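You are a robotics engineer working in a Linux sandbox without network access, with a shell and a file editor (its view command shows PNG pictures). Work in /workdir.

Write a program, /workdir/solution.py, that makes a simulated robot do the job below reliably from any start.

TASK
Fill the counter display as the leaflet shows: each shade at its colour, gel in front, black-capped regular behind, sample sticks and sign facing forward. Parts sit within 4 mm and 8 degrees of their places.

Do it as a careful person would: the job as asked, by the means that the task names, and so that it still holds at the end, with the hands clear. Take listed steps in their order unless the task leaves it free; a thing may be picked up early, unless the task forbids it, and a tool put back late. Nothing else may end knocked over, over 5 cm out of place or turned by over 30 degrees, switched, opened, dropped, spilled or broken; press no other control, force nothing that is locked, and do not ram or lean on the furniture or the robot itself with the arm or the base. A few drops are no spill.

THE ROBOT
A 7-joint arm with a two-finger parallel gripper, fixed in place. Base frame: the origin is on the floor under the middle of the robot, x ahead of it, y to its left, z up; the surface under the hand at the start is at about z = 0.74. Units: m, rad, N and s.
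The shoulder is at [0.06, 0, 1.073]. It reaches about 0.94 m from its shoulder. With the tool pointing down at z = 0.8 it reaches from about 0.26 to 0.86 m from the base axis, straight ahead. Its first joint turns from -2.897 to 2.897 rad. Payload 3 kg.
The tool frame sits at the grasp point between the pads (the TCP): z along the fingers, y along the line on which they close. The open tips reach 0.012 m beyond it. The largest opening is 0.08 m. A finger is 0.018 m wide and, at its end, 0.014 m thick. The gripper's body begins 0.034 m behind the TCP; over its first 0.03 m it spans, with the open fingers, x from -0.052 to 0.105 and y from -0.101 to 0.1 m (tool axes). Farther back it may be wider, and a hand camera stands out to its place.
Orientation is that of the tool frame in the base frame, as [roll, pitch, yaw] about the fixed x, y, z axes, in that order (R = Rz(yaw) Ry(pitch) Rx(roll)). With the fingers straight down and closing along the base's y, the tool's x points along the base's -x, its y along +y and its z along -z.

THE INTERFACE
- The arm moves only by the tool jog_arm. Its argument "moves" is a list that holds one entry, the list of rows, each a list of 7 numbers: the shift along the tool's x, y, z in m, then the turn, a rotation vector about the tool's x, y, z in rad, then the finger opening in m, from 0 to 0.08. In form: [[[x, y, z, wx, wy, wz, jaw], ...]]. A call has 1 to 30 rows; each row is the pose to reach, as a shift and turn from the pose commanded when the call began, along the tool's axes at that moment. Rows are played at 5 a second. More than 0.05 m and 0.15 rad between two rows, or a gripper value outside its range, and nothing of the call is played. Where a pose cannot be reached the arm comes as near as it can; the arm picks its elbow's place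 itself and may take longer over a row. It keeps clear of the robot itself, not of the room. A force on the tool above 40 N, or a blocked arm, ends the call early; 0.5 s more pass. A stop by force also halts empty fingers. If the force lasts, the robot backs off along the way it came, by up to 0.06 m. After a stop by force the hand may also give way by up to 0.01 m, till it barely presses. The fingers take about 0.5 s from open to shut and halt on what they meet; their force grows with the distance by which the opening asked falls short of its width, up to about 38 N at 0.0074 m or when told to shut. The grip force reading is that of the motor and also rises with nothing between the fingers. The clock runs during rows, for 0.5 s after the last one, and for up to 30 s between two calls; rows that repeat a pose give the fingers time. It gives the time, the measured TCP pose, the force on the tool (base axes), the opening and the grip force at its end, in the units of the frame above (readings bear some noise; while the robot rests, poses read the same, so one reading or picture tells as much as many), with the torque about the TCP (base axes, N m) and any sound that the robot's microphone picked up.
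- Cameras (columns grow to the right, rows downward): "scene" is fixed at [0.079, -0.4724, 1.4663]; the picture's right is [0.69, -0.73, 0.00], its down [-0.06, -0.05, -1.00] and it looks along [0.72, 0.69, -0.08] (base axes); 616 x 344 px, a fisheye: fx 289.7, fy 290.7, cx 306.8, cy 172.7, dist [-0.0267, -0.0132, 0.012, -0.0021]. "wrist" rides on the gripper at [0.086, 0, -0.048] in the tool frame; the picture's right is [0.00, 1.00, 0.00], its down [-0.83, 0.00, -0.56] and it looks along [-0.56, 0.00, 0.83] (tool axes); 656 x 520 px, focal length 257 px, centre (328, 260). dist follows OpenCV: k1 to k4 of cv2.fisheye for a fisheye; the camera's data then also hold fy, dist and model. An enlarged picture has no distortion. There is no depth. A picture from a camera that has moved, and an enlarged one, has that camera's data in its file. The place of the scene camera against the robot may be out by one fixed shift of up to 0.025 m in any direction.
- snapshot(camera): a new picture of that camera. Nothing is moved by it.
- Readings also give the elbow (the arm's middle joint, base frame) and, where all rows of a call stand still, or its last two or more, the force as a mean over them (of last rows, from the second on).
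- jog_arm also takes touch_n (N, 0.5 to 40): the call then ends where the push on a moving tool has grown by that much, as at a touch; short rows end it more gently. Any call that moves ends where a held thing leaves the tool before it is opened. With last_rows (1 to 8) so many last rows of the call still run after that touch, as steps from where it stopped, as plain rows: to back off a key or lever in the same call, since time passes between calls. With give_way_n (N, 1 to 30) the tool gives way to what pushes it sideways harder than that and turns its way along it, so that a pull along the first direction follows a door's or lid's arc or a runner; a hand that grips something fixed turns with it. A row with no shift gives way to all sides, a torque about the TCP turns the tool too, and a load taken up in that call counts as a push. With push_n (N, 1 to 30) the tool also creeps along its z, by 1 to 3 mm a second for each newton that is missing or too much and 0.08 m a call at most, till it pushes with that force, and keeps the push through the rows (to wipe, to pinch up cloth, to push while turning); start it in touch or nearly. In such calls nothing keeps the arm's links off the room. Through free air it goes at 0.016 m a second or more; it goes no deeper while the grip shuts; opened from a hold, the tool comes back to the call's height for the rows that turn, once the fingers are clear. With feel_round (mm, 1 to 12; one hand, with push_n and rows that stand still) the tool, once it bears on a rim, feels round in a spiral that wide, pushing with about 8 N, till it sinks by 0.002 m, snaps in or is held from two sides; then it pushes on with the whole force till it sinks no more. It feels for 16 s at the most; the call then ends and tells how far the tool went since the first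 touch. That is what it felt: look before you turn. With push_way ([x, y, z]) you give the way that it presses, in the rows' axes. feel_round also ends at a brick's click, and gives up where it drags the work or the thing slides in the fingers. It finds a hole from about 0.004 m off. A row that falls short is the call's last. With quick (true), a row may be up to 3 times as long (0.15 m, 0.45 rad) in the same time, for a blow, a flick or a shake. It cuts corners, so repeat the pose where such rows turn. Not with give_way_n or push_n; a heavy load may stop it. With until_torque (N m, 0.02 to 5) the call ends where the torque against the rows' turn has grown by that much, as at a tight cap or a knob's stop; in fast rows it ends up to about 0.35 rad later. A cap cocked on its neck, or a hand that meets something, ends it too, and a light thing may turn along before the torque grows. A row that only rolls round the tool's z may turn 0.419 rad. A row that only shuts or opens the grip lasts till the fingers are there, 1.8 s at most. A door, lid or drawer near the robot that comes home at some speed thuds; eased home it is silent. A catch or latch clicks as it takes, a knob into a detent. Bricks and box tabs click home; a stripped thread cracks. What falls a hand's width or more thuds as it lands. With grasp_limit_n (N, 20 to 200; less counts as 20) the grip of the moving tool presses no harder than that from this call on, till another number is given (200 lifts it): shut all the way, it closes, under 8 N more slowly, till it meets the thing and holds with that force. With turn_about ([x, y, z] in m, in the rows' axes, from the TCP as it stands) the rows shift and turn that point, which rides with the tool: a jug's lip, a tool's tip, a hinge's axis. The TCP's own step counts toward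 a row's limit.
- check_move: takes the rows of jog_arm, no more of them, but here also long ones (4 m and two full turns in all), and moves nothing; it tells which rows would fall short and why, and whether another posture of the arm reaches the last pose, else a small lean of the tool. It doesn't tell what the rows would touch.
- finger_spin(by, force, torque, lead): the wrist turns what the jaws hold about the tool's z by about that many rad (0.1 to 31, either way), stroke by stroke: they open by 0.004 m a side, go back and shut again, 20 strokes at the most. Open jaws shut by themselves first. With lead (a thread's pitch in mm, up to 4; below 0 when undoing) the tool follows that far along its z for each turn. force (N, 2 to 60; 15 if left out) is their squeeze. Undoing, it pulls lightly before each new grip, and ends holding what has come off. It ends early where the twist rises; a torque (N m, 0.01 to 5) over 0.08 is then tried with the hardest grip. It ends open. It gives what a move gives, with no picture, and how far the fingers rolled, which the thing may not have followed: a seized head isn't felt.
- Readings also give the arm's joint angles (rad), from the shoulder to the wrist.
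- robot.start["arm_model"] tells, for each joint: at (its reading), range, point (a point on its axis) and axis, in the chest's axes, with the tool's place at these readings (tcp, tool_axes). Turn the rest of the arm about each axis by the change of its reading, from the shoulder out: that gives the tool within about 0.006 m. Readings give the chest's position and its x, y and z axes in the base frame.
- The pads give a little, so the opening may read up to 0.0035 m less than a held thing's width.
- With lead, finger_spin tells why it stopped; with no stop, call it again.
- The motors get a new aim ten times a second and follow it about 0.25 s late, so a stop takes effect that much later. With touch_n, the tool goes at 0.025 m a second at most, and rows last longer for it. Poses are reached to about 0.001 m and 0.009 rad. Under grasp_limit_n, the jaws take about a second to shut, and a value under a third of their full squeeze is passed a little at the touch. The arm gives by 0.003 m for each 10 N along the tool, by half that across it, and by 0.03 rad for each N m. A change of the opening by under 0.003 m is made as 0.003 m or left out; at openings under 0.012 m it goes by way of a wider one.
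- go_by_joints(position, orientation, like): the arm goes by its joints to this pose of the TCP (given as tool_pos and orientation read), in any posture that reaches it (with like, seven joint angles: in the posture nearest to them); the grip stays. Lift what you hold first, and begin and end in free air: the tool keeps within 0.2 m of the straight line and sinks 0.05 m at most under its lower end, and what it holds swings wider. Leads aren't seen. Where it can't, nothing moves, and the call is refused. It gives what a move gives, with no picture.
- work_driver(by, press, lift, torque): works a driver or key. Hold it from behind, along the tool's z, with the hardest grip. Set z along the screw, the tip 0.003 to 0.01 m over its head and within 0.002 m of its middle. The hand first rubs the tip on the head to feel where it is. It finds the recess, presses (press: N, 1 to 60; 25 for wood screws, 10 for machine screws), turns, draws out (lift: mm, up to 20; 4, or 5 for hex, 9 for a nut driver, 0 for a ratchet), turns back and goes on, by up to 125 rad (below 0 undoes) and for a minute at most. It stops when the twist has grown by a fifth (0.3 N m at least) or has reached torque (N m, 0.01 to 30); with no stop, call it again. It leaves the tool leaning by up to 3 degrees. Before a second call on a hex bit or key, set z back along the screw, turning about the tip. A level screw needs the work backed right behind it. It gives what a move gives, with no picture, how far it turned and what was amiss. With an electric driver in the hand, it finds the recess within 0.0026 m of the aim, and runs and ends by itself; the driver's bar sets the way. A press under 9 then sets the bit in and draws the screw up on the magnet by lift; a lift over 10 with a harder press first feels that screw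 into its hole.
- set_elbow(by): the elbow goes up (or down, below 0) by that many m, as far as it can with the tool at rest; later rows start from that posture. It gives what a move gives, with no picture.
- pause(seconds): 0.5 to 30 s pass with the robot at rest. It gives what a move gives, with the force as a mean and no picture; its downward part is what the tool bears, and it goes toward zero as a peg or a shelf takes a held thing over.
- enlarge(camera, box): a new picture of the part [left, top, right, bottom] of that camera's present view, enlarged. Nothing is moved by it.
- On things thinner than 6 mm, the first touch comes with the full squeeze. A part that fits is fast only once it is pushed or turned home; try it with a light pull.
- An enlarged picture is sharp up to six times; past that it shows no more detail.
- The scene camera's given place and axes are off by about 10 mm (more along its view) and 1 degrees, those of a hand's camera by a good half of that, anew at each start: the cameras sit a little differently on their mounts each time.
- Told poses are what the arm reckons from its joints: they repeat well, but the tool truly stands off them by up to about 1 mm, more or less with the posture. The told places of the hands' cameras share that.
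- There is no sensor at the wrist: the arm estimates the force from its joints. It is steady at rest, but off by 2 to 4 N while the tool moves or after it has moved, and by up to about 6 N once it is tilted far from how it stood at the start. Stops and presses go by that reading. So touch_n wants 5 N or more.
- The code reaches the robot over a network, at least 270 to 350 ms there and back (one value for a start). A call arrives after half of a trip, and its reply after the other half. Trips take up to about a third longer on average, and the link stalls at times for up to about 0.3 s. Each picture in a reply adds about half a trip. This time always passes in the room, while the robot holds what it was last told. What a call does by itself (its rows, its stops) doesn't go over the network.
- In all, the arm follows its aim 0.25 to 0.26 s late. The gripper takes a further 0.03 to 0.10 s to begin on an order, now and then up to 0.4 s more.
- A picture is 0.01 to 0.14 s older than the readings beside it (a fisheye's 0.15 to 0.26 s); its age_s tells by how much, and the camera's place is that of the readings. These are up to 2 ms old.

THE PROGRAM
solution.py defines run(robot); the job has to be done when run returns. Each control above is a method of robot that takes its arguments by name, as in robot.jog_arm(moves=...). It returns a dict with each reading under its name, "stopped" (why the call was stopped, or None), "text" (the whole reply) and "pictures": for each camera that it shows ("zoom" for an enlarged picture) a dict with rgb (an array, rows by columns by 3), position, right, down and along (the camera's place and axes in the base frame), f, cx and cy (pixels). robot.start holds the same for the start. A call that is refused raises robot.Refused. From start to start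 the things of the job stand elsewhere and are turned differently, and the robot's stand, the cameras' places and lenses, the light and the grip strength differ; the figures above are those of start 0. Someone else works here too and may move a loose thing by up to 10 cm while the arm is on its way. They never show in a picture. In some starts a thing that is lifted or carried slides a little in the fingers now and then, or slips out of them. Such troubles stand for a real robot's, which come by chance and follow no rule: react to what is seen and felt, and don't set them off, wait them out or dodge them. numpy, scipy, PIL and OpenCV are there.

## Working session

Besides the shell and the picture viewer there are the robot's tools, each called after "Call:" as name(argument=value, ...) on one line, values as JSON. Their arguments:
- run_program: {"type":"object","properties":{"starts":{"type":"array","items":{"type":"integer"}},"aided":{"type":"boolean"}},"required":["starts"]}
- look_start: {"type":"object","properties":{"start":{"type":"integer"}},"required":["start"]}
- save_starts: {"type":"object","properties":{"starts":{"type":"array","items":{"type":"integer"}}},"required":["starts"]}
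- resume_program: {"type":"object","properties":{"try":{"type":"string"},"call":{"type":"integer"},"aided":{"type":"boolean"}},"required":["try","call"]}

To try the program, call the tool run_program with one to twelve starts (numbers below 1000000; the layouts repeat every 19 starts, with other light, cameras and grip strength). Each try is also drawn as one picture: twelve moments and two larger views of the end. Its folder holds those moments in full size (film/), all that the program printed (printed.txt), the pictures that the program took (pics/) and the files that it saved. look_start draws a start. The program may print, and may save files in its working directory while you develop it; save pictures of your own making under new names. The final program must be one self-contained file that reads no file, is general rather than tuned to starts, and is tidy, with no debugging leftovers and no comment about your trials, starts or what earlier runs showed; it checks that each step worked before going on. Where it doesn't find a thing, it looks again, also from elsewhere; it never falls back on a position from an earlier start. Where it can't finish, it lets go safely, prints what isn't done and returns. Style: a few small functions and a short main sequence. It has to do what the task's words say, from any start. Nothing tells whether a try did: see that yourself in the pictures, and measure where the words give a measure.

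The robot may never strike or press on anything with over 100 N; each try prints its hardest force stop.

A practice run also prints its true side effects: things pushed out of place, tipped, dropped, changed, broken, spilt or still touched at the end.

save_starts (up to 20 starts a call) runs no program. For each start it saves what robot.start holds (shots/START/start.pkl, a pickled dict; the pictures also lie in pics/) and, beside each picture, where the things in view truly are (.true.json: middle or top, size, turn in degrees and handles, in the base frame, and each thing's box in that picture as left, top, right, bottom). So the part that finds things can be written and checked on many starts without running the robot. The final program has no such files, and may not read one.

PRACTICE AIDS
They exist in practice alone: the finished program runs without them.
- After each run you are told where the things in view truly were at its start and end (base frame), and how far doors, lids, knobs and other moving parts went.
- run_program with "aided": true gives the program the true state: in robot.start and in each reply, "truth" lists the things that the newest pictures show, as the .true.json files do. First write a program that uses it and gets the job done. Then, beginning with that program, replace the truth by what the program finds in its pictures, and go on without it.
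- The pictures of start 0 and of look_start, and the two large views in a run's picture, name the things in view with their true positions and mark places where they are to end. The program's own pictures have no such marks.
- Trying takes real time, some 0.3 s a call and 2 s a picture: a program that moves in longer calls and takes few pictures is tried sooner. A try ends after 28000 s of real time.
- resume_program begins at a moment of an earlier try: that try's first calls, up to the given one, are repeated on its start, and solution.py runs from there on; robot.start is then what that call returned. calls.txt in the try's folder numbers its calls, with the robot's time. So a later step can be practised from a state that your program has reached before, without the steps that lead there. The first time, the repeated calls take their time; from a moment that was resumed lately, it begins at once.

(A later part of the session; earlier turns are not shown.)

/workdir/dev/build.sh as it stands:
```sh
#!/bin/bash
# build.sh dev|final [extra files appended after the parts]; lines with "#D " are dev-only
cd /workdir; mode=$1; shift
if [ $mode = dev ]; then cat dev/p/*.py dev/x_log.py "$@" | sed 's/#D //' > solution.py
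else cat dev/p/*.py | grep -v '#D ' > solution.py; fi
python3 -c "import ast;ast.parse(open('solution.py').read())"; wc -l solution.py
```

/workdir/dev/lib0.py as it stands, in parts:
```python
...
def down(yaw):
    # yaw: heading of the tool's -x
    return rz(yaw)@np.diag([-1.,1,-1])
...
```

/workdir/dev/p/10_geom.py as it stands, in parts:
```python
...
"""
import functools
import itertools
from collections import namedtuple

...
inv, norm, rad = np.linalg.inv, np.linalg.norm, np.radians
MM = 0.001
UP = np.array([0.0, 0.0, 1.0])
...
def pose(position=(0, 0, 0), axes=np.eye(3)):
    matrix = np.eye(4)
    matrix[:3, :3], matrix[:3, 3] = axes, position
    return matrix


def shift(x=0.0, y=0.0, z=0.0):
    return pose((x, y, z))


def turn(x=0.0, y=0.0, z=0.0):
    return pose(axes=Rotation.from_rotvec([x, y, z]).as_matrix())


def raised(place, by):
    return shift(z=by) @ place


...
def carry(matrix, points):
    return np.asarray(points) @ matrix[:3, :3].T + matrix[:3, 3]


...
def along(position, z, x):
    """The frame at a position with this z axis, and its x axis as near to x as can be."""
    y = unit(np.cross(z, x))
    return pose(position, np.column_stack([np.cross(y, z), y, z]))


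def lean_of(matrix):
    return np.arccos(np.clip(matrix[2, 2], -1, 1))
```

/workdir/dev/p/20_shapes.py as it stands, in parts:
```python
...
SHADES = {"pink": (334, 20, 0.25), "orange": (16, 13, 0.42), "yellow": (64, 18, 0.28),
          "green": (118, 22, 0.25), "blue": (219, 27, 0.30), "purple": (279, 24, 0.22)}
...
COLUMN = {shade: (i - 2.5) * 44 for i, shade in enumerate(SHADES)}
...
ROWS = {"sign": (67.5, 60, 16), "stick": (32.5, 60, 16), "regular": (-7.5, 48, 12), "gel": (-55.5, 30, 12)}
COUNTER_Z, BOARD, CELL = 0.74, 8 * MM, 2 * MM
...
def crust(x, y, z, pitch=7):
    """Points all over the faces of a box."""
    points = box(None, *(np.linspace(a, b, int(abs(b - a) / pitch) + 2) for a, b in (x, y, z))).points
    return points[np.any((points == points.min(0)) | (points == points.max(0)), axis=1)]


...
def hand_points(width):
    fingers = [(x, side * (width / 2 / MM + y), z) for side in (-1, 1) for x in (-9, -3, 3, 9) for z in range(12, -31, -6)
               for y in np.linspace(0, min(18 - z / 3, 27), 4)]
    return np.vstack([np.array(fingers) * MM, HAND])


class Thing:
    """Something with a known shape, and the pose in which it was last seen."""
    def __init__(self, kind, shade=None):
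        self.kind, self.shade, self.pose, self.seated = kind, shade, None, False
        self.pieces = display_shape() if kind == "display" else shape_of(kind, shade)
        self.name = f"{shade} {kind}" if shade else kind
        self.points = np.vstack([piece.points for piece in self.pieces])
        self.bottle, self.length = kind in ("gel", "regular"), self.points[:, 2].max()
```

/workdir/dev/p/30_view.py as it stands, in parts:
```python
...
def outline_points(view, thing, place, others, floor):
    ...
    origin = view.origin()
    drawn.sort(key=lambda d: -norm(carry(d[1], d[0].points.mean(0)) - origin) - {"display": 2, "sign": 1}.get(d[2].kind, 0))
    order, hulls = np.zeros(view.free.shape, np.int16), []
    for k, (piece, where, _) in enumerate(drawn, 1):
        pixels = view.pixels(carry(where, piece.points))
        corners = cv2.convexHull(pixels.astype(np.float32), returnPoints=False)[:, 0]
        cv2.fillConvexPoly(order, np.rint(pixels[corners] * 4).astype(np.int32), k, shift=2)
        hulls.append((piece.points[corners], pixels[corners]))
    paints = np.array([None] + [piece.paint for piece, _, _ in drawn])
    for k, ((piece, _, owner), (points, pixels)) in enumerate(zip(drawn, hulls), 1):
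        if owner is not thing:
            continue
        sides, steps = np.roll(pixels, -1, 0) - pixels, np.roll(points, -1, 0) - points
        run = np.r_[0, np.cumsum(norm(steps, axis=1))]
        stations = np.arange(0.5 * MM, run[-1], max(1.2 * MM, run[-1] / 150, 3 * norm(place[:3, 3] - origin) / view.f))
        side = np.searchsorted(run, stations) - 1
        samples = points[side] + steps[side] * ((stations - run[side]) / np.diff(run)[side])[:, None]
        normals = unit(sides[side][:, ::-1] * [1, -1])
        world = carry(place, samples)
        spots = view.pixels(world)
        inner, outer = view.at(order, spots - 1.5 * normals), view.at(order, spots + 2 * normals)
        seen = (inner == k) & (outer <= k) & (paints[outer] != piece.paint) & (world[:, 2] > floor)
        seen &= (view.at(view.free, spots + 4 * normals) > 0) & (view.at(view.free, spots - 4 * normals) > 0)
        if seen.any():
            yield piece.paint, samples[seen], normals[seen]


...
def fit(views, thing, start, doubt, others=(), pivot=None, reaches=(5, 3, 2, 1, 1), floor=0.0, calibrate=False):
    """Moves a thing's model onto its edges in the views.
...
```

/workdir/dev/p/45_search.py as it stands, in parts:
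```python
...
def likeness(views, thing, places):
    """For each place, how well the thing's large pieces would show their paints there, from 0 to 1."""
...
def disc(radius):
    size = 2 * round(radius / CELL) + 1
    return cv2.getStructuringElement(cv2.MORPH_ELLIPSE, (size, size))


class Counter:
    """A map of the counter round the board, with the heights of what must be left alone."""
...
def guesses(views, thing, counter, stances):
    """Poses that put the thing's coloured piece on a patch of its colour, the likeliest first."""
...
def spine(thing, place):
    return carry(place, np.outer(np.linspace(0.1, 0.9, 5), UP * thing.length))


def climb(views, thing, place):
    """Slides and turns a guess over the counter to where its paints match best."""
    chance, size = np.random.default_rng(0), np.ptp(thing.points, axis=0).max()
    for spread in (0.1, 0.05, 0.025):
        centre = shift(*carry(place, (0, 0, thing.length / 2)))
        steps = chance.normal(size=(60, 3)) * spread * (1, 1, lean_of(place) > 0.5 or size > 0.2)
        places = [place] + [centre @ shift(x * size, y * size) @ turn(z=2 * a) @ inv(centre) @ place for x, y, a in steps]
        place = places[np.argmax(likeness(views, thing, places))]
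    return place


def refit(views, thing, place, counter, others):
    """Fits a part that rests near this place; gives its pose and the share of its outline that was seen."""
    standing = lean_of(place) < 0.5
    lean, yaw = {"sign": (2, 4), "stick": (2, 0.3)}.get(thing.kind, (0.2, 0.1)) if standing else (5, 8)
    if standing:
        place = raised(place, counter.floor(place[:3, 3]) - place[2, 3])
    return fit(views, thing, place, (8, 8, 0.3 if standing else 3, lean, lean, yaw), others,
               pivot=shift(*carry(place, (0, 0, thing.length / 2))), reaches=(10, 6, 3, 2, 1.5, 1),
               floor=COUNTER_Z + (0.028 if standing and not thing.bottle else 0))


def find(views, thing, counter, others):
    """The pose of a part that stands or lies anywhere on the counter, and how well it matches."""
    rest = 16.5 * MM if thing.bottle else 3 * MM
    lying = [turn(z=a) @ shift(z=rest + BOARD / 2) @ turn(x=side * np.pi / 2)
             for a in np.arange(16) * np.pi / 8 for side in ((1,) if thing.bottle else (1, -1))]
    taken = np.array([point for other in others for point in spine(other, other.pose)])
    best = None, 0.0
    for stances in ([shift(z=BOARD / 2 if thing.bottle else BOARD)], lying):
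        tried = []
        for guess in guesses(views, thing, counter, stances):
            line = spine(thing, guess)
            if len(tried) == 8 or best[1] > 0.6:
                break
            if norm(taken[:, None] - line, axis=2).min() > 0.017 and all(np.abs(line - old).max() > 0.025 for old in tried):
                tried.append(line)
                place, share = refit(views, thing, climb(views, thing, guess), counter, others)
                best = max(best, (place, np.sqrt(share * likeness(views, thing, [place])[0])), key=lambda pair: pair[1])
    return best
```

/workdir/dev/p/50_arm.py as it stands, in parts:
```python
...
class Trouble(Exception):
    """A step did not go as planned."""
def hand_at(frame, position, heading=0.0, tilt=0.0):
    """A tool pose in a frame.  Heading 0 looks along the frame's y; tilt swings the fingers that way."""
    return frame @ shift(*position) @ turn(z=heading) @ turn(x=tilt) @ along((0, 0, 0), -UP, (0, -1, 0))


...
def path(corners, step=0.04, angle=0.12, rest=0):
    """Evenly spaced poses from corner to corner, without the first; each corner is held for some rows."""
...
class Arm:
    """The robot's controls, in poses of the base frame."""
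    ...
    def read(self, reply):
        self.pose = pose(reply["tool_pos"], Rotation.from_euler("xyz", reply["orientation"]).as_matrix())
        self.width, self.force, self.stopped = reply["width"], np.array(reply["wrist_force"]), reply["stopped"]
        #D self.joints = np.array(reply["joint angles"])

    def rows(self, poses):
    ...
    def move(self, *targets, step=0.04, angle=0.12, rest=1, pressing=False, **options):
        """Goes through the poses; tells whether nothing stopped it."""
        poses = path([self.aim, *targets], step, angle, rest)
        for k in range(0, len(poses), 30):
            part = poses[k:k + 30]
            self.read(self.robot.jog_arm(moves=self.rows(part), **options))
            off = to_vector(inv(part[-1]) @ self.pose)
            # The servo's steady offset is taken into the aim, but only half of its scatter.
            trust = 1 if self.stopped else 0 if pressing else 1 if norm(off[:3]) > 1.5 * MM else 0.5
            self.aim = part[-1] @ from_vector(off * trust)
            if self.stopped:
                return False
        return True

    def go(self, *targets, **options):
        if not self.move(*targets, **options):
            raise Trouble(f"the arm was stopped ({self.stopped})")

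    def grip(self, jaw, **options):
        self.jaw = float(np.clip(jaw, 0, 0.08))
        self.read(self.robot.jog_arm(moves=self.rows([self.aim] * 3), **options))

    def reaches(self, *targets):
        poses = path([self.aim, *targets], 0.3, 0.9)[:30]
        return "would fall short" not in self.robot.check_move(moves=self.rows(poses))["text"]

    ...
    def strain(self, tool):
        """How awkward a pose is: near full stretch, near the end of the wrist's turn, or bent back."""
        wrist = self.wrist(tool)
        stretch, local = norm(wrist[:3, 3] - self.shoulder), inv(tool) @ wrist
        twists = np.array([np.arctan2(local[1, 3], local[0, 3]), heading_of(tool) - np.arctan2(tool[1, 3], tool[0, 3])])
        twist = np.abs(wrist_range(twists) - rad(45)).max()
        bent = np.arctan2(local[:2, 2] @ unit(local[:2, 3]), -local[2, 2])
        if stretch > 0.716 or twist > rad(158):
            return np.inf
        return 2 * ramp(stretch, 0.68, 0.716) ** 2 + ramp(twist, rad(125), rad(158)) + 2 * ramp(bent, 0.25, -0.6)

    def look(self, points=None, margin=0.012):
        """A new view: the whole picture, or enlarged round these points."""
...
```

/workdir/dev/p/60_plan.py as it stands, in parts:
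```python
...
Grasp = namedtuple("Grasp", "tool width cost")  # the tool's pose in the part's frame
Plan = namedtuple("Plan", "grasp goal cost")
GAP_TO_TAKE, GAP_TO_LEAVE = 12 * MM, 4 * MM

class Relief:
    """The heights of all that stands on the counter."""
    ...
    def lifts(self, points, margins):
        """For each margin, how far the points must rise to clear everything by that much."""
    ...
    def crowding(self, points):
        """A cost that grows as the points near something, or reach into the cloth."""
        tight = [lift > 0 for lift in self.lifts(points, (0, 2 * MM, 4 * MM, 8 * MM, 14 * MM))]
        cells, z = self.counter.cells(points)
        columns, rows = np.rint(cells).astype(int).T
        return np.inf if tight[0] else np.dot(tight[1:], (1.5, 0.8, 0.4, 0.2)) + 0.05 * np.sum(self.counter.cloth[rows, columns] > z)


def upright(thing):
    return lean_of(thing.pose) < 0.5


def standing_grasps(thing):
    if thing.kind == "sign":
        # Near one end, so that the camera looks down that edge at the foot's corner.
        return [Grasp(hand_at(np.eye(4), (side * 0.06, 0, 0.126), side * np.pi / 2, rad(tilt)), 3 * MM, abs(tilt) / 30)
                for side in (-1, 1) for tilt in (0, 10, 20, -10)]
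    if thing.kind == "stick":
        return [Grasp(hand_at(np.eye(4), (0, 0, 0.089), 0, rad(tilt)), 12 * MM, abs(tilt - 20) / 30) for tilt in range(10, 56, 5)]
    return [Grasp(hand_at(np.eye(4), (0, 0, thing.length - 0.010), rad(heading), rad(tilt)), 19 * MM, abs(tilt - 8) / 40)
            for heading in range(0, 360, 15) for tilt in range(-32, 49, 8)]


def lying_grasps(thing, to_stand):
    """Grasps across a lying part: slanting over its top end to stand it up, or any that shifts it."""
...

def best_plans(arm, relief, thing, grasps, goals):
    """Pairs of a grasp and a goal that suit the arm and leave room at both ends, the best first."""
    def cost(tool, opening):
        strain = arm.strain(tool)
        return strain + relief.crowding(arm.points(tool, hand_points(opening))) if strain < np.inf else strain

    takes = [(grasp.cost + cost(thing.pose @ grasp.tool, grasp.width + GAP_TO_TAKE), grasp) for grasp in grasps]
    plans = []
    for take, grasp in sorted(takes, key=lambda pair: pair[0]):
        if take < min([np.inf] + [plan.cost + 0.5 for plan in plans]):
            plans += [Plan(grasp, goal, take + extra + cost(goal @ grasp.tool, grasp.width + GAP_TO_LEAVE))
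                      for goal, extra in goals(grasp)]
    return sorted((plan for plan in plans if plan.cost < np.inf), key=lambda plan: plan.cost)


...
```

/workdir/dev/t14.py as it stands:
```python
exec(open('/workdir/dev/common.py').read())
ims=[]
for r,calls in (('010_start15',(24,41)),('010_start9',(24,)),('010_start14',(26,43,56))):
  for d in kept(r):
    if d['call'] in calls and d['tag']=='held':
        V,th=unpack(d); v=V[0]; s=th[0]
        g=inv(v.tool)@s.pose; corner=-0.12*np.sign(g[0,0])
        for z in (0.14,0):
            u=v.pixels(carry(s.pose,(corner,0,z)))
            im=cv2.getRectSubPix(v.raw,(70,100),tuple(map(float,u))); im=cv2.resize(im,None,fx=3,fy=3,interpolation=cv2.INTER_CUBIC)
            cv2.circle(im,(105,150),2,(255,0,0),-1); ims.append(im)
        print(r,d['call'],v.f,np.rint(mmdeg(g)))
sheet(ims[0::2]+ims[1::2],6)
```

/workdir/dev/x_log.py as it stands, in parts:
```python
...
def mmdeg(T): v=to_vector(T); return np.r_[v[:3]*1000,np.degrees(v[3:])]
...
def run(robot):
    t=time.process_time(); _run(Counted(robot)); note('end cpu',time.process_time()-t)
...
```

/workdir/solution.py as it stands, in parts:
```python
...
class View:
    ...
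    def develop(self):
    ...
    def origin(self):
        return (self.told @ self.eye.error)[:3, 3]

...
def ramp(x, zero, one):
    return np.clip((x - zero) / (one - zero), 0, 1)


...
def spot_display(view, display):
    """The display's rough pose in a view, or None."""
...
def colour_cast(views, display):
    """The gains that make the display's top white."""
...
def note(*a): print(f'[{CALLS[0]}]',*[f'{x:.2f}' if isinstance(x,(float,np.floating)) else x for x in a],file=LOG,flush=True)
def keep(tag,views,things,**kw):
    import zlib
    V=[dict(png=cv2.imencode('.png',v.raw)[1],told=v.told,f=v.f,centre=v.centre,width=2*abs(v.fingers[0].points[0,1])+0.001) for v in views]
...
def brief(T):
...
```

View /workdir/dev/m.png

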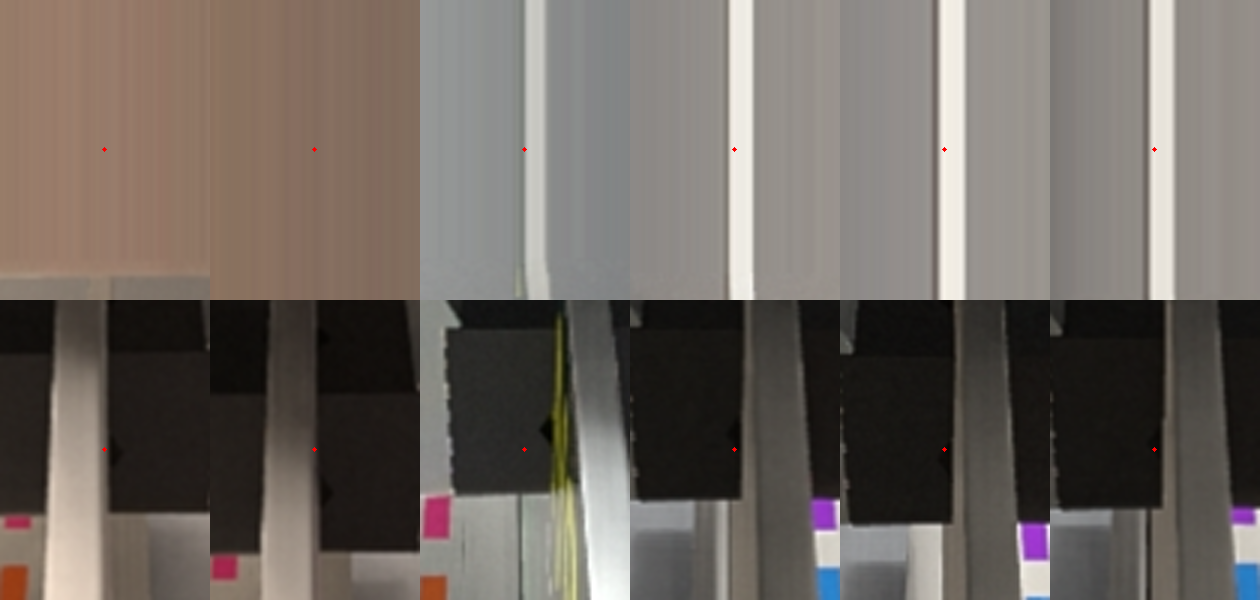

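```bash
cd /workdir; sed -i 's/corner=-0.12\*/corner=0.12*/' dev/t14.py; python3 dev/t14.py >/dev/null
```

```text
(no output)
```

View /workdir/dev/m.png

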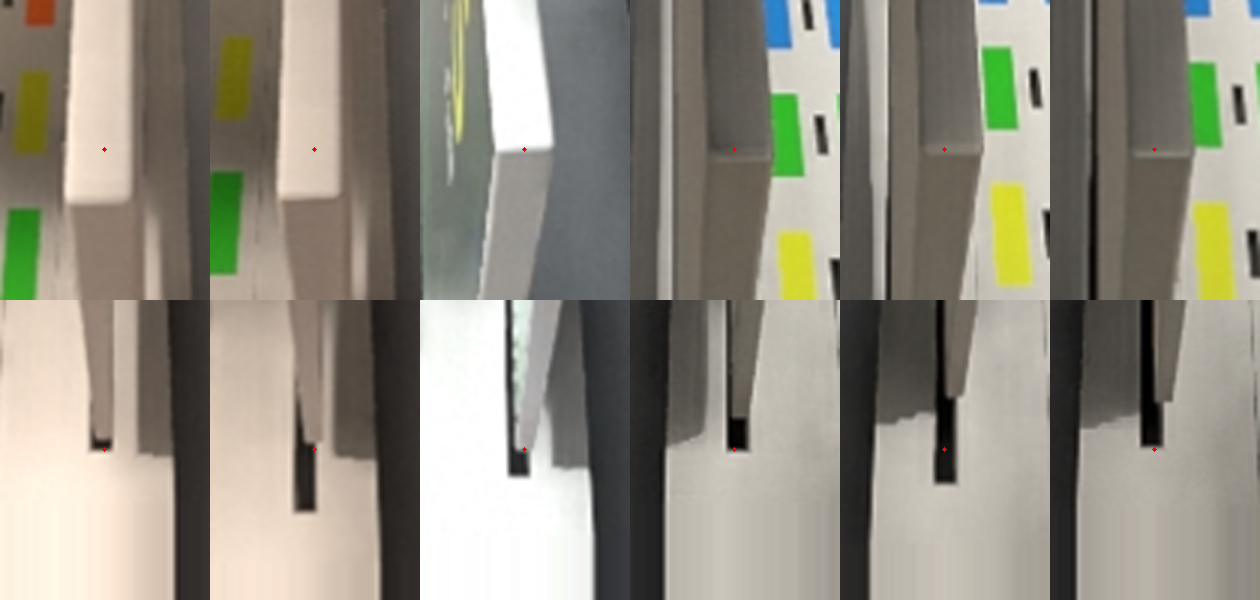

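```bash
cd /workdir; python3 - <<'E'
p='/workdir/dev/p/30_view.py'; s=open(p).read()
s=s.replace("""        side = np.searchsorted(run, stations) - 1
""","""        if narrow:
            stations = np.r_[stations, (run[:-1] + np.outer(np.linspace(0.3, 0.7, 8), np.diff(run))).ravel()]
        side = np.searchsorted(run, stations) - 1
""")
s=s.replace("""    paints = np.array([None] + [piece.paint for piece, _, _ in drawn])
""","""    paints = np.array([None] + [piece.paint for piece, _, _ in drawn])
    narrow = thing.kind == "sign"  # seen edge-on, its short ends and the creases between them tell the most
""")
s=s.replace("(paints[outer] != piece.paint) & (world","((paints[outer] != piece.paint) | narrow) & (world")
open(p,'w').write(s)
E
python3 - <<'E'
p='/workdir/dev/t14.py'; s=open(p).read()
s=s.replace("        g=inv(v.tool)@s.pose;","        g=inv(v.tool)@s.pose; side=np.sign(g[0,0]); g0=inv(hand_at(np.eye(4),(side*.06,0,.126),side*np.pi/2,0))\n        s.pose,sh=fit([v],s,v.tool@g0,(3,.5,3,.4,4,.4),pivot=v.tool,reaches=(12,8,5,3,2,1,1)); print(sh,mmdeg(inv(v.tool)@s.pose@inv(g0)))\n        g=inv(v.tool)@s.pose;")
s=s.replace("        print(r,d['call'],v.f,np.rint(mmdeg(g)))\n","")
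open(p,'w').write(s)
E
python3 dev/t14.py
```

```text
0.8733624454148472 [ 1.26  0.62 -1.04 -0.12  0.28 -0.19]
0.8235294117647058 [ 1.15  0.61 -1.23 -0.14 -2.24 -0.17]
0.718213058419244 [-1.92  0.26  1.95 -0.05 -0.08  0.19]
0.707641196013289 [-1.77 -0.33  0.51 -0.18  0.    0.07]
0.6725978647686833 [-1.4  -0.23 -0.46 -0.14 -3.12  0.1 ]
0.5704225352112676 [ 0.2  -0.08 -0.96 -0.29 -0.4   0.2 ]
```

View /workdir/dev/m.png

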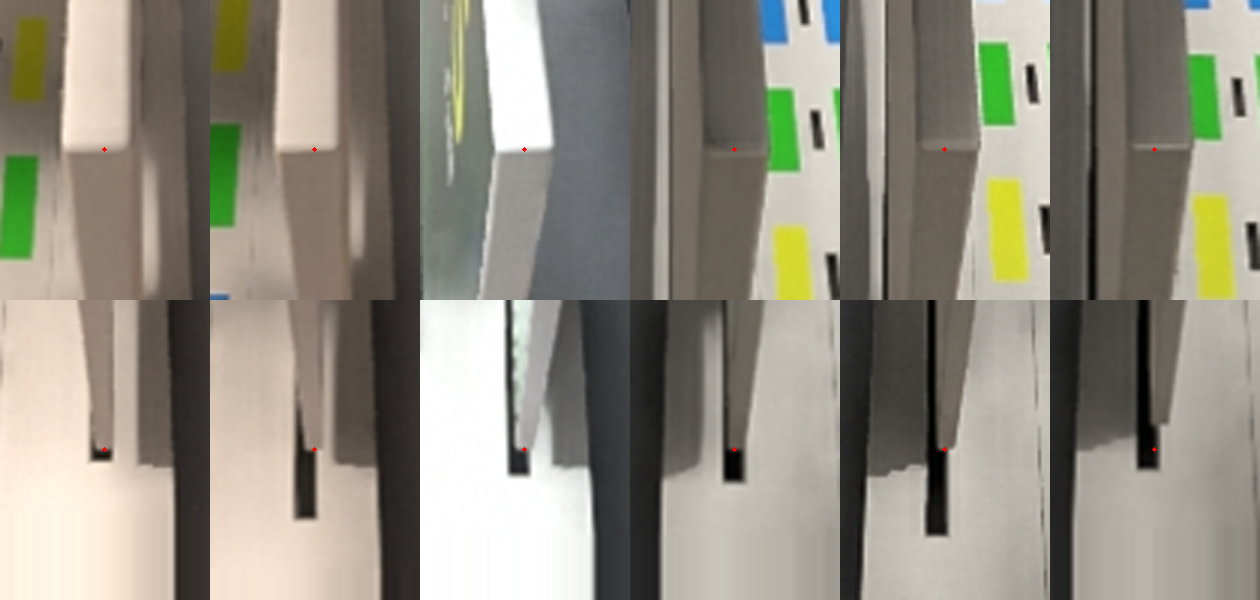

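```bash
cd /workdir; python3 - <<'E'
import re
def sub(path,a,b):
    p='/workdir/dev/p/'+path; s=open(p).read(); assert a in s,(path,a); open(p,'w').write(s.replace(a,b))
sub('10_geom.py','import functools\n','import functools\nimport heapq\n')
sub('10_geom.py','''def lean_of(''','''def alike(a, b, distance=0.02, angle=0.25):
    return norm(a[:3, 3] - b[:3, 3]) < distance and np.sum(a[:3, :3] * b[:3, :3]) > 1 + 2 * np.cos(angle)


def lean_of(''')
sub('20_shapes.py','''self.points[:, 2].max()
''','''self.points[:, 2].max()
        self.middle = UP * self.length / 2
''')
# search
sub('45_search.py','shift(*carry(place, (0, 0, thing.length / 2)))\n        steps','shift(*carry(place, thing.middle))\n        steps')
s=open('/workdir/dev/p/45_search.py').read()
s=s[:s.index('def refit(')]+'''def refit(views, thing, place, counter, others):
    """Fits a part that rests near this place; gives its pose and the share of its outline that was seen."""
    floor, doubt = counter.floor(place[:3, 3]), (8, 8, 3, 5, 5, 8)
    if lean_of(place) < 0.5 and place[2, 3] > floor + 0.009:
        floor, doubt = place[2, 3] + ROWS[thing.kind][2] * MM, (3, 3, 3, 3, 3, 0.1 if thing.bottle else 3)
    elif lean_of(place) < 0.5:
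        lean, yaw = {"sign": (2, 4), "stick": (2, 0.3)}.get(thing.kind, (0.2, 0.1))
        place, doubt = raised(place, floor - place[2, 3]), (8, 8, 0.3, lean, lean, yaw)
        floor += 0.02 * (not thing.bottle)
    return fit(views, thing, place, doubt, others, pivot=shift(*carry(place, thing.middle)),
               reaches=(10, 6, 3, 2, 1.5, 1)[doubt[0] < 8:], floor=floor - 2 * MM)


def find(views, thing, counter, others):
    """The pose of a part that stands or lies anywhere on the counter, and how well it matches."""
    def judged(guess):
        place, share = refit(views, thing, guess, counter, others)
        return place, np.sqrt(share * likeness(views, thing, [place])[0])

    rest = 16.5 * MM if thing.bottle else 3 * MM
    lying = [turn(z=a) @ shift(z=rest + BOARD / 2) @ turn(x=side * np.pi / 2)
             for a in np.arange(16) * np.pi / 8 for side in ((1,) if thing.bottle else (1, -1))]
    taken = np.array([point for other in others for point in spine(other, other.pose)])
    best = (None, 0.0) if thing.pose is None else judged(thing.pose)
    for stances in ([shift(z=BOARD / 2 if thing.bottle else BOARD)], lying):
        tried = []
        for guess in guesses(views, thing, counter, stances) if best[1] <= 0.6 else ():
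            line = spine(thing, guess)
            if len(tried) == 8 or best[1] > 0.6:
                break
            if norm(taken[:, None] - line, axis=2).min() > 0.017 and all(np.abs(line - old).max() > 0.025 for old in tried):
                tried.append(line)
                best = max(best, judged(climb(views, thing, guess)), key=lambda pair: pair[1])
    return best
'''
open('/workdir/dev/p/45_search.py','w').write(s)
# arm
sub('50_arm.py','''        #D self.joints = np.array(reply["joint angles"])
''','''        self.joints = np.array(reply["joint angles"])
''')
sub('50_arm.py','''            # The servo's steady''','''            if norm(off[:3]) > 8 * MM or norm(off[3:]) > 0.06:
                self.stopped = self.stopped or "it fell short"
            # The servo's steady''')
sub('50_arm.py','''    def reaches(self, *targets):
        poses = path([self.aim, *targets], 0.3, 0.9)[:30]
''','''    def rise(self, height):
        return self.move(raised(self.aim, max(COUNTER_Z + height - self.aim[2, 3], 0)))

    def unwind(self, rest):
        """Brings the elbow back up, high over the counter, if it has wandered off to the side."""
        if abs(self.joints[2]) > 0.8 and self.rise(0.36):
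            like = [np.arctan2(*(rest[:3, 3] - self.shoulder)[1::-1]), *self.robot.start["joint angles"][1:6], 0]
            orientation = Rotation.from_matrix(rest[:3, :3]).as_euler("xyz")
            #D note('unwind', self.joints)
            with contextlib.suppress(self.robot.Refused):
                self.read(self.robot.go_by_joints(position=rest[:3, 3].tolist(), orientation=orientation.tolist(),
                                                  like=list(map(float, like))))
                self.aim = self.pose
            #D note('   to', self.joints, mmdeg(inv(rest) @ self.pose))

    def reaches(self, *targets):
        poses = path([self.aim, *targets], 0.3, 0.9)[:30]
''')
sub('10_geom.py','import functools\n','import contextlib\nimport functools\n')
sub('50_arm.py','''        return 2 * ramp(stretch, 0.68, 0.716) ** 2 + ramp(twist, rad(125), rad(158)) + 2 * ramp(bent, 0.25, -0.6)''',
'''        return (2 * ramp(stretch, 0.68, 0.716) ** 2 + 2 * ramp(stretch, 0.36, 0.26)
                + ramp(twist, rad(125), rad(158)) + 2 * ramp(bent, 0.25, -0.6))''')
sub('50_arm.py','near full stretch, near','stretched or cramped, near')
# plan
sub('60_plan.py','Plan = namedtuple("Plan", "grasp goal cost")\n','')
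sub('60_plan.py','side * 0.06, 0, 0.126','side * 0.075, 0, 0.126')
s=open('/workdir/dev/p/60_plan.py').read()
s=s[:s.index('def best_plans(')]+'''def plans(arm, relief, thing, grasps, goals, shunned):
    """Pairs of a grasp and a goal that suit the arm and leave room at both ends, the best first."""
    def cost(tool, opening):
        strain = arm.strain(tool)
        return strain + relief.crowding(arm.points(tool, hand_points(opening))) if strain < np.inf else strain

    ticket = itertools.count()
    queue = sorted((grasp.cost, next(ticket), grasp, None, False) for grasp in grasps)
    while queue and queue[0][0] < np.inf:
        total, _, grasp, goal, ready = heapq.heappop(queue)
        tools = [place @ grasp.tool for place in (thing.pose, goal) if place is not None]
        if any(alike(tool, old) for tool in tools for old in shunned):
            continue
        if ready:
            #D note(thing.name, total, 'take', brief(inv(relief.counter.frame) @ tools[0]), 'leave', brief(inv(relief.counter.frame) @ tools[1]))
            yield grasp, goal
            continue
        total += cost(tools[-1], grasp.width + (GAP_TO_TAKE if goal is None else GAP_TO_LEAVE))
        if total < np.inf:
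            for place, extra in goals(grasp) if goal is None else [(goal, 0)]:
                heapq.heappush(queue, (total + extra, next(ticket), grasp, place, goal is not None))


def route(arm, relief, start, end, hand, margin):
    """The corners of a clear way: up over the height of any bottle, across (maybe round by the front) and down."""
    level = max(start[2, 3], end[2, 3])
    first, last = raised(start, level - start[2, 3]), raised(end, level - end[2, 3])
    frame, ways = relief.counter.frame, []
    for front in (None, 0.0, -0.15):
        corners = [first, last]
        if front is not None:
            corners[1:1] = [shift(*frame[:3, 1] * min(front - carry(inv(frame), p[:3, 3])[1], 0)) @ p for p in corners]
        points = np.vstack([arm.points(p, hand) for p in [first] + path(corners, 0.015)])
        lift = max(*relief.lifts(points, [margin]), COUNTER_Z + 0.1 - points[:, 2].min(), 0)
        ways.append((lift + 0.02 * (front is not None), [raised(p, lift) for p in corners] + [end]))
    corners = [start] + min(ways, key=lambda way: way[0])[1]
    return [corner for before, corner in zip(corners, corners[1:]) if corner is end or not alike(before, corner, MM, 0.01)]
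'''
open('/workdir/dev/p/60_plan.py','w').write(s)
E
cat > dev/p/70_job.py <<'E'


# ---------------------------------------------------------------- the job

# Places of the hand over the board, with heading and tilt: to calibrate the camera, and to see the counter.
CALIBRATION = [((0, 0, 0.25), 1.4, 0), ((0, 0, 0.25), -1.4, 0), ((0, -0.06, 0.22), 0, 0.5)]
FRONT = ((0, -0.08, 0.3), 0, 0.2)
SURVEY = [FRONT, ((-0.22, -0.13, 0.27), 0, 0), ((-0.29, 0.02, 0.27), 0.2, 0),
          ((0.22, -0.13, 0.27), 0, 0), ((0.27, -0.02, 0.27), -0.4, 0.1)]
FARTHER = [((0.3, -0.18, 0.27), -1.3, 0), ((0.05, -0.17, 0.25), 0, -0.3), ((-0.3, -0.15, 0.27), 1.3, 0),
           ((-0.1, 0.1, 0.3), 1.4, 0), ((0.05, 0.05, 0.3), -1.2, 0.2)]
# Offsets along and across the row at which a foot is tried on its hole, in units of the hole's play.
TRIES = [(0, 0), (0, -1), (0, 1), (0, 0), (1, -2), (-1, 2), (0, 0), (-1, -1), (1, 1), (0, 0), (0, -3), (0, 3),
         (0, 0), (0, -5), (0, 5), (0, 0), (2, 0), (-2, 0), (0, 0), (0, -4), (0, 4), (0, 0), (0, -2), (0, 2)]
YAWS = np.arange(24) * np.pi / 12
HOVER = 0.05


class Scene:
    """What is known of the counter, the display and the parts."""

    def __init__(self):
        self.display, self.counter = Thing("display"), None
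        self.parts = [Thing("sign")] + [Thing(kind, shade) for kind in ("stick", "regular", "gel") for shade in SHADES]

    def others(self, *leave_out):
        return [thing for thing in [self.display] + self.parts if thing.pose is not None and thing not in leave_out]

    def relief(self, *leave_out):
        return Relief(self.counter, self.others(*leave_out))

    def seat(self, part):
        y, rim, depth = ROWS[part.kind]
        return self.display.pose @ shift(COLUMN.get(part.shade, 0) * MM, y * MM, (rim - depth) * MM)

    def calibrate(self, views):
        """Learns the camera's true place on the hand, and its colour cast, from the display."""
        display, eye = self.display, views[0].eye
        eye.gain = colour_cast(views, display)
        for view in views:
            view.develop()
        display.pose, share = fit(views, display, display.pose, (10, 10, 6, 0.1, 0.1, 2),
                                  reaches=(10, 8, 6, 4, 3, 2, 1, 1), calibrate=True)
        #D note('display', mmdeg(display.pose), share, 'eye', mmdeg(eye.error)); keep('cal', views, [display])
        return share > 0.6

    def check_display(self, views):
        """Tells whether the views show the display where it was, and refines its pose."""
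        place, share = fit(views, self.display, self.display.pose, (1.5, 1.5, 0.7, 0.2, 0.2, 0.4),
                           self.others(self.display), reaches=(3, 2, 1, 1))
        #D note('  display', share, mmdeg(inv(self.display.pose) @ place)[:3])
        if share > 0.4:
            self.display.pose = place
        return share > 0.4

    def check_seat(self, views, part):
        """Notes whether the views show the part home in its hole; gives the pose in which they show it there."""
        seat = self.seat(part)
        place, share = refit(views, part, seat, self.counter, self.others(part))
        off = carry(inv(seat) @ place, part.middle) - part.middle
        part.seated = share > 0.45 and norm(off) < 5.5 * MM and lean_of(place) < rad(7)
        #D if part.seated or share > 0.3: note('  seat', part.name, part.seated, share, off * 1000, mmdeg(inv(seat) @ place)[3:])
        return seat if part.seated else place if share > 0.6 else None

    def update(self, views):
        """Maps the counter and finds the display and every part."""
        display = self.display
        if not self.check_display(views):
            display.pose = next((place for view in views if (place := spot_display(view, display)) is not None), display.pose)
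            self.check_display(views)
        self.counter = Counter(self.counter.frame if self.counter else display.pose, views)
        for part in self.parts:
            place = self.check_seat(views, part) if part.tried else None
            if place is None:
                place, match = find(views, part, self.counter, self.others(part))
                #D if match < 0.62 or lean_of(place) > 0.2 or (part.pose is not None and not alike(part.pose, place, 0.005, 4)): note('  found', part.name, match, None if place is None else mmdeg(inv(self.counter.frame) @ place))
                place = place if match > 0.5 else None
            part.pose = place
        #D keep('survey', views, self.others())

    def spots(self, part, shoulder, avoid=()):
        """Free, level places on the counter or the board within easy reach, each with a cost."""
        counter = self.counter
        edges = cv2.morphologyEx(counter.board, cv2.MORPH_GRADIENT, disc(CELL)) > 0
        taken = np.vstack([counter.grid[(self.relief(part).heights + counter.cloth > 0.012) | edges][::5], *avoid])
        found = []
        for x, y in itertools.product(np.arange(-0.32, 0.41, 0.04), np.arange(-0.24, 0.01, 0.04)):
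            place = counter.frame @ shift(x, y)
            room, reach = norm(taken[:, :2] - place[:2, 3], axis=1).min(), norm(place[:2, 3] - shoulder[:2])
            if room > 0.055:
                found.append((raised(place, counter.floor(place[:3, 3]) - place[2, 3]),
                              20 * max(0.11 - room, 0) + 10 * max(abs(reach - 0.54) - 0.04, 0)))
        return sorted(found, key=lambda pair: pair[1])[:8]


class Hand:
    """Taking, carrying and placing one part at a time."""

    def __init__(self, arm, scene):
        self.arm, self.scene = arm, scene
        self.part = self.grip = self.origin = None  # what is held, its pose in the tool's frame, and where it was
        self.blocked = []  # tool poses at which the hand met something

    def way(self, start, end, part=None, grip=None):
        hand = hand_points(0.034 if part else round(max(self.arm.width, self.arm.jaw), 3))
        if part:
            hand = np.vstack([hand, carry(grip, crust(*zip(part.points.min(0) / MM, part.points.max(0) / MM)))])
        return route(self.arm, self.scene.relief(part), start, end, hand, 0.012 if part else 0.016)

    def travel(self, target):
        corners = self.way(self.arm.aim, target, self.part, self.grip) if self.scene.counter else [target]
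        self.arm.go(*corners, step=0.03 if self.part else 0.04, rest=2)

    def holding(self):
        return self.part is not None and self.arm.width > (1.5 if self.part.kind == "sign" else 7) * MM

    def bring(self, place, **options):
        """Moves the held part to a pose; gives how high above it the foot ends."""
        self.arm.move(place @ inv(self.grip), **options)
        if not self.holding():
            raise Trouble(f"the {self.part.name} slipped out")
        return (self.arm.pose @ self.grip - place)[2, 3]

    def take(self, part, grasp):
        """Picks a part up after a last look; tells whether it was still near enough for this grasp."""
        arm, scene = self.arm, self.scene
        self.travel(raised(part.pose @ grasp.tool, HOVER))
        view = arm.look(carry(part.pose, part.points), 0.02)
        place, share = refit([view], part, part.pose, scene.counter, scene.others(part))
        #D note('  look', share, mmdeg(inv(part.pose) @ place)); keep('look', [view], [part], place=place)
        if share < 0.45:
            raise Trouble(f"the {part.name} is not where it was")
        moved, part.pose = np.abs(spine(part, place) - spine(part, part.pose)).max(), place
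        if moved > 6 * MM:
            return False
        tool, arm.jaw = place @ grasp.tool, grasp.width + GAP_TO_TAKE
        arm.go(raised(tool, HOVER - 5 * MM), rest=3)
        if not arm.move(tool, step=0.005, touch_n=9):
            self.blocked.append(tool)
            raise Trouble(f"the hand met something on its way to the {part.name}")
        arm.grip(0)
        #D note('  grip', arm.width * 1000, arm.force, arm.joints)
        if abs(arm.width - grasp.width + MM) > min(4 * MM, 0.5 * grasp.width):
            raise Trouble(f"the fingers missed the {part.name}")
        self.part, self.grip, self.origin = part, inv(grasp.tool), place
        return True

    def corner(self):
        """The x of the held sign's end that is under the camera."""
        return 0.12 * np.sign(self.grip[0, 0])

    def measure(self, *also):
        """Fits the held part in a new view that also shows these points."""
        part = self.part
        shown = [(self.corner(), 0, z) for z in (0, part.length)] if part.kind == "sign" else part.points
        view = self.arm.look(np.vstack([carry(self.arm.pose @ self.grip, shown), *also]), 0.008)
        best = view.tool @ self.grip, 0.4
        for pitch in (0, 8, -8, 18, -18):
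            if best[1] < 0.65:
                found = fit([view], part, view.tool @ turn(y=rad(pitch)) @ self.grip, (3, 0.5, 3, 0.4, 4, 0.4),
                            pivot=view.tool, reaches=(10, 6, 4, 3, 2, 1, 1))
                best = max(best, (found[0], found[1] - 0.1 * bool(pitch)), key=lambda pair: pair[1])
        #D note('  held', best[1], mmdeg(inv(view.tool) @ best[0] @ inv(self.grip)))
        part.pose, self.grip = best[0], inv(view.tool) @ best[0]
        #D keep('held', [view], [part, self.scene.display])
        return view

    def release(self):
        self.part.pose, self.part = self.arm.pose @ self.grip, None
        self.arm.grip(max(self.arm.width + GAP_TO_LEAVE + MM, 0.014))
        self.arm.go(raised(self.arm.aim, HOVER), step=0.02, rest=2)

    def set_down(self, goal):
        self.travel(raised(goal, 0.02) @ inv(self.grip))
        self.measure()
        self.bring(raised(goal, 0.008), step=0.01)
        short = self.bring(raised(goal, -0.01), step=1.5 * MM, touch_n=6)
        #D note('  set down', short * 1000 - 10)
        self.release()

    def tipped(self, mouth, outward, depth, tilt):
        """The held sign's pose with its near corner down in the slot and its far corner up."""
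        side = np.sign(self.corner())
        return (raised(mouth, -depth * MM) @ shift(self.corner() + side * outward * MM)
                @ turn(y=side * rad(tilt)) @ shift(-self.corner()))

    def enter(self, mouth):
        """Tries the held part's foot on a hole and lowers it to the bottom; tells whether it got there."""
        sign, depth = self.part.kind == "sign", ROWS[self.part.kind][2] * MM
        first = self.tipped(mouth, -5, 0, 4) if sign else mouth
        self.bring(raised(first, 4 * MM), step=0.01, rest=2)
        short = self.bring(raised(first, -3 * MM), step=MM, rest=2, pressing=True)
        #D note('  try end', mmdeg(inv(first) @ self.arm.pose @ self.grip), self.arm.force)
        if short > 1.5 * MM:
            return False
        if not sign:
            short = self.bring(raised(mouth, -depth - 5 * MM), step=MM, touch_n=7)
            #D note('  bottom', mmdeg(inv(mouth) @ self.arm.pose @ self.grip), self.arm.force)
            return short < 9 * MM
        # With the near corner against the end of the slot, the far corner clears the other end.
        for stage in ((-5, 12, 4), (3, 12, 4), (3, 16, 0.5), (0, 17, 0)):
            short = self.bring(self.tipped(mouth, *stage), step=MM, angle=0.006, touch_n=14, pressing=True)
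            #D note('  stage', stage, mmdeg(inv(self.tipped(mouth, *stage)) @ self.arm.pose @ self.grip), self.arm.force, self.arm.stopped and 'STOP')
            if short > 4 * MM:
                return False
        return True

    def slot_in(self, goal, in_display=True):
        """Puts the held part into a hole, looking again and shifting a little while it won't go in."""
        part, display = self.part, self.scene.display
        mouth = inv(display.pose) @ raised(goal, ROWS[part.kind][2] * MM)
        play, hover = (1.0 if part.bottle else 0.35) * MM, 0.04 if part.kind == "stick" else 0.014
        above = self.tipped(mouth, -5, hover / -MM, 4) if part.kind == "sign" else raised(mouth, hover)
        self.travel(display.pose @ above @ inv(self.grip))
        for k, (x, y) in enumerate(TRIES):
            if not (x or y) or part.kind == "sign":
                self.bring(display.pose @ above, step=0.01, rest=2)
                beside = mouth[:3, 3] + [(-0.06, -0.03, 0), (0.06, -0.03, 0)]
                view = self.measure(*carry(display.pose, beside[:2 * (part.kind != "sign")]))
                if in_display and not self.scene.check_display([view]):
                    raise Trouble("the display is not where it was")
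            if self.enter(display.pose @ shift(x * play, y * play) @ mouth):
                return self.release()
            self.arm.move(raised(self.arm.aim, (display.pose @ mouth - self.arm.aim @ self.grip)[2, 3] + 7 * MM), step=0.004)
        raise Trouble(f"the {part.name} does not go in")

    def insert(self, goal):
        part, scene = self.part, self.scene
        part.tried = True
        self.slot_in(goal)
        if part.kind == "sign":
            self.travel(hand_at(scene.display.pose, *FRONT))
        view = self.arm.look(carry(scene.seat(part), part.points))
        part.pose = scene.check_seat([view], part)
        #D keep('seat', [view], [part])

    def let_go(self):
        """Puts back what is still held, or at least lowers it onto what is under it, and clears the hand."""
        with contextlib.suppress(Trouble):
            if self.holding() and (self.part.bottle or lean_of(self.origin) > 0.5):
                self.set_down(self.origin)
            elif self.holding():
                self.slot_in(along(self.origin[:3, 3], UP, self.origin[:3, 0]), in_display=False)
        if self.holding():
            self.arm.move(raised(self.arm.aim, COUNTER_Z - self.arm.aim[2, 3]), step=0.004, touch_n=6)
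        if self.part:
            self.part.pose, self.part = None, None
        if self.arm.jaw == 0:
            self.arm.grip(self.arm.width + GAP_TO_TAKE)
        self.arm.rise(0.24)


class Job:
    """Looks, and decides what to move where."""

    def __init__(self, robot):
        self.arm, self.scene = Arm(robot), Scene()
        self.hand = Hand(self.arm, self.scene)

    def views_from(self, stops):
        scene, views = self.scene, []
        for stop in stops:
            with contextlib.suppress(Trouble):
                self.hand.travel(hand_at(scene.counter.frame if scene.counter else scene.display.pose, *stop))
            if self.arm.jaw < 0.08:
                self.arm.grip(0.08)
            views.append(self.arm.look())
        return views

    def get_bearings(self):
        """Swings round until the display is in view, calibrates the camera on it and finds the parts."""
        arm, scene = self.arm, self.scene
        azimuth = np.arctan2(*arm.pose[1::-1, 3])
        for swing in (None, 0, -0.5, 0.5, -1, 1, -1.5, 1.5):
            if swing is not None:
                arm.move(hand_at(turn(z=azimuth + swing - np.pi / 2), (0, 0.44, COUNTER_Z + 0.34)))
            scene.display.pose = spot_display(arm.look(), scene.display)
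            if scene.display.pose is not None:
                views = self.views_from(CALIBRATION + SURVEY)
                if scene.calibrate(views):
                    scene.update(views)
                    return True
        return False

    def search(self, part):
        """Surveys the counter anew, and from more sides if that does not show the part."""
        views = []
        for stops in (SURVEY, FARTHER):
            self.unwind()
            views += self.views_from(stops)
            self.scene.update(views)
            if part.pose is not None:
                return

    def unwind(self):
        self.arm.unwind(hand_at(self.scene.counter.frame, (0, -0.08, 0.36)))

    def moves(self, part, avoid=()):
        """The moves that would bring a part on, the most direct first: grasps, goals and how to finish.

        With points to avoid, a standing part is only set aside.
        """
        scene, hand = self.scene, self.hand
        spots, ahead = scene.spots(part, self.arm.shoulder, avoid), scene.display.pose[:3, 1]

        def seats(grasp):
            goals = [scene.seat(part) @ turn(z=yaw) for yaw in (YAWS if part.bottle else [0])]
            return [(goal, part.bottle * (1 + (goal @ grasp.tool)[:3, 0] @ ahead)) for goal in goals]

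        def standing(_):
            return [(spot @ turn(z=yaw), cost) for spot, cost in spots for yaw in YAWS[::2]]

        def lying(_):
            """With the top end to the arm's left, from where it is easily stood up."""
            axis, middle = part.pose[:3, 2], carry(part.pose, part.middle)
            centred = shift(-middle[0], -middle[1], -carry(part.pose, part.points)[:, 2].min()) @ part.pose
            return [(shift(*spot[:3, 3]) @ turn(z=np.arctan2(*spot[1::-1, 3]) + rad(100) - np.arctan2(*axis[1::-1])) @ centred, cost)
                    for spot, cost in spots]

        if upright(part):
            return [(standing_grasps(part), *((standing, hand.set_down) if len(avoid) else (seats, hand.insert)))]
        return [(lying_grasps(part, True), *((standing, hand.set_down) if part.bottle else (seats, hand.insert))),
                (lying_grasps(part, False), lying, hand.set_down)]

    def choose(self, part, grasps, goals, ignored=()):
        """The best grasp and goal that the arm can follow, or None."""
        arm, hand, shunned = self.arm, self.hand, list(self.hand.blocked)
        for grasp, goal in itertools.islice(plans(arm, self.scene.relief(part, *ignored), part, grasps, goals, shunned), 12):
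            take, leave = part.pose @ grasp.tool, goal @ grasp.tool
            there = hand.way(arm.aim, raised(take, HOVER)) + [take]
            if arm.reaches(*there, *hand.way(take, raised(leave, 0.03), part, inv(grasp.tool)), leave):
                return grasp, goal
            shunned.append(leave if arm.reaches(*there) else take)
        return None

    def advance(self, part, avoid=()):
        """Makes one move with a part; tells whether there was room for one."""
        self.unwind()
        for grasps, goals, finish in self.moves(part, avoid):
            plan = self.choose(part, grasps, goals)
            if plan:
                if self.hand.take(part, plan[0]):
                    finish(plan[1])
                return True
        return False

    def make_room(self, part):
        """Sets aside a loose bottle that is in the way of the part's next move."""
        loose = [other for other in self.scene.others(part) if other.bottle and not other.seated]
        for grasps, goals, _ in self.moves(part):
            plan = self.choose(part, grasps, goals, loose)
            if plan:
                swept = self.arm.points(part.pose @ plan[0].tool, hand_points(plan[0].width + GAP_TO_TAKE))
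                swept = swept[swept[:, 2] < swept[:, 2].min() + 0.1]
                loose.sort(key=lambda other: norm(swept[:, None] - spine(other, other.pose), axis=2).min())
                #D note('make room', [other.name for other in loose[:3]])
                return any(self.advance(other, swept) for other in loose[:3])
        return False

    def fill(self, part):
        """Gets one part into its place, by as many moves as that takes."""
        unsure = False
        for _ in range(10):
            try:
                if unsure or part.pose is None:
                    self.search(part)
                unsure = False
                if part.seated or part.pose is None or not (self.advance(part) or self.make_room(part)):
                    #D if not part.seated: note('GIVE UP', part.name)
                    return
            except (Trouble, self.arm.robot.Refused) as trouble:
                print(f"{part.name}: {trouble}")
                #D note('TROUBLE', str(trouble)[:150]); keep('trouble', [self.arm.look()], [])
                self.hand.let_go()
                unsure = True

    def review(self):
        """Looks the display over from the front and both sides; gives the parts that are not home."""
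        self.unwind()
        self.scene.update(self.views_from(SURVEY[1::2] + [FRONT]))
        return [part for part in self.scene.parts if not part.seated]


def run(robot):
    job = Job(robot)
    left = job.scene.parts
    if job.get_bearings():
        for _ in range(3):
            for part in left:
                job.fill(part)
            left = job.review()
            if not left:
                break
    print("Not done: " + ", ".join(part.name for part in left) if left else "The display is filled.")
E
python3 - <<'E'
p='/workdir/dev/p/20_shapes.py'; s=open(p).read()
s=s.replace("self.kind, self.shade, self.pose, self.seated = kind, shade, None, False\n","self.kind, self.shade, self.pose = kind, shade, None\n        self.tried = self.seated = False  # whether it was brought to its hole, and seen home there\n")
open(p,'w').write(s)
E
dev/build.sh dev; python3 -m pyflakes solution.py 2>&1 | head; python3 --version
```

```text
1185 solution.py
python3.13: No module named pyflakes
Python 3.13.15
```

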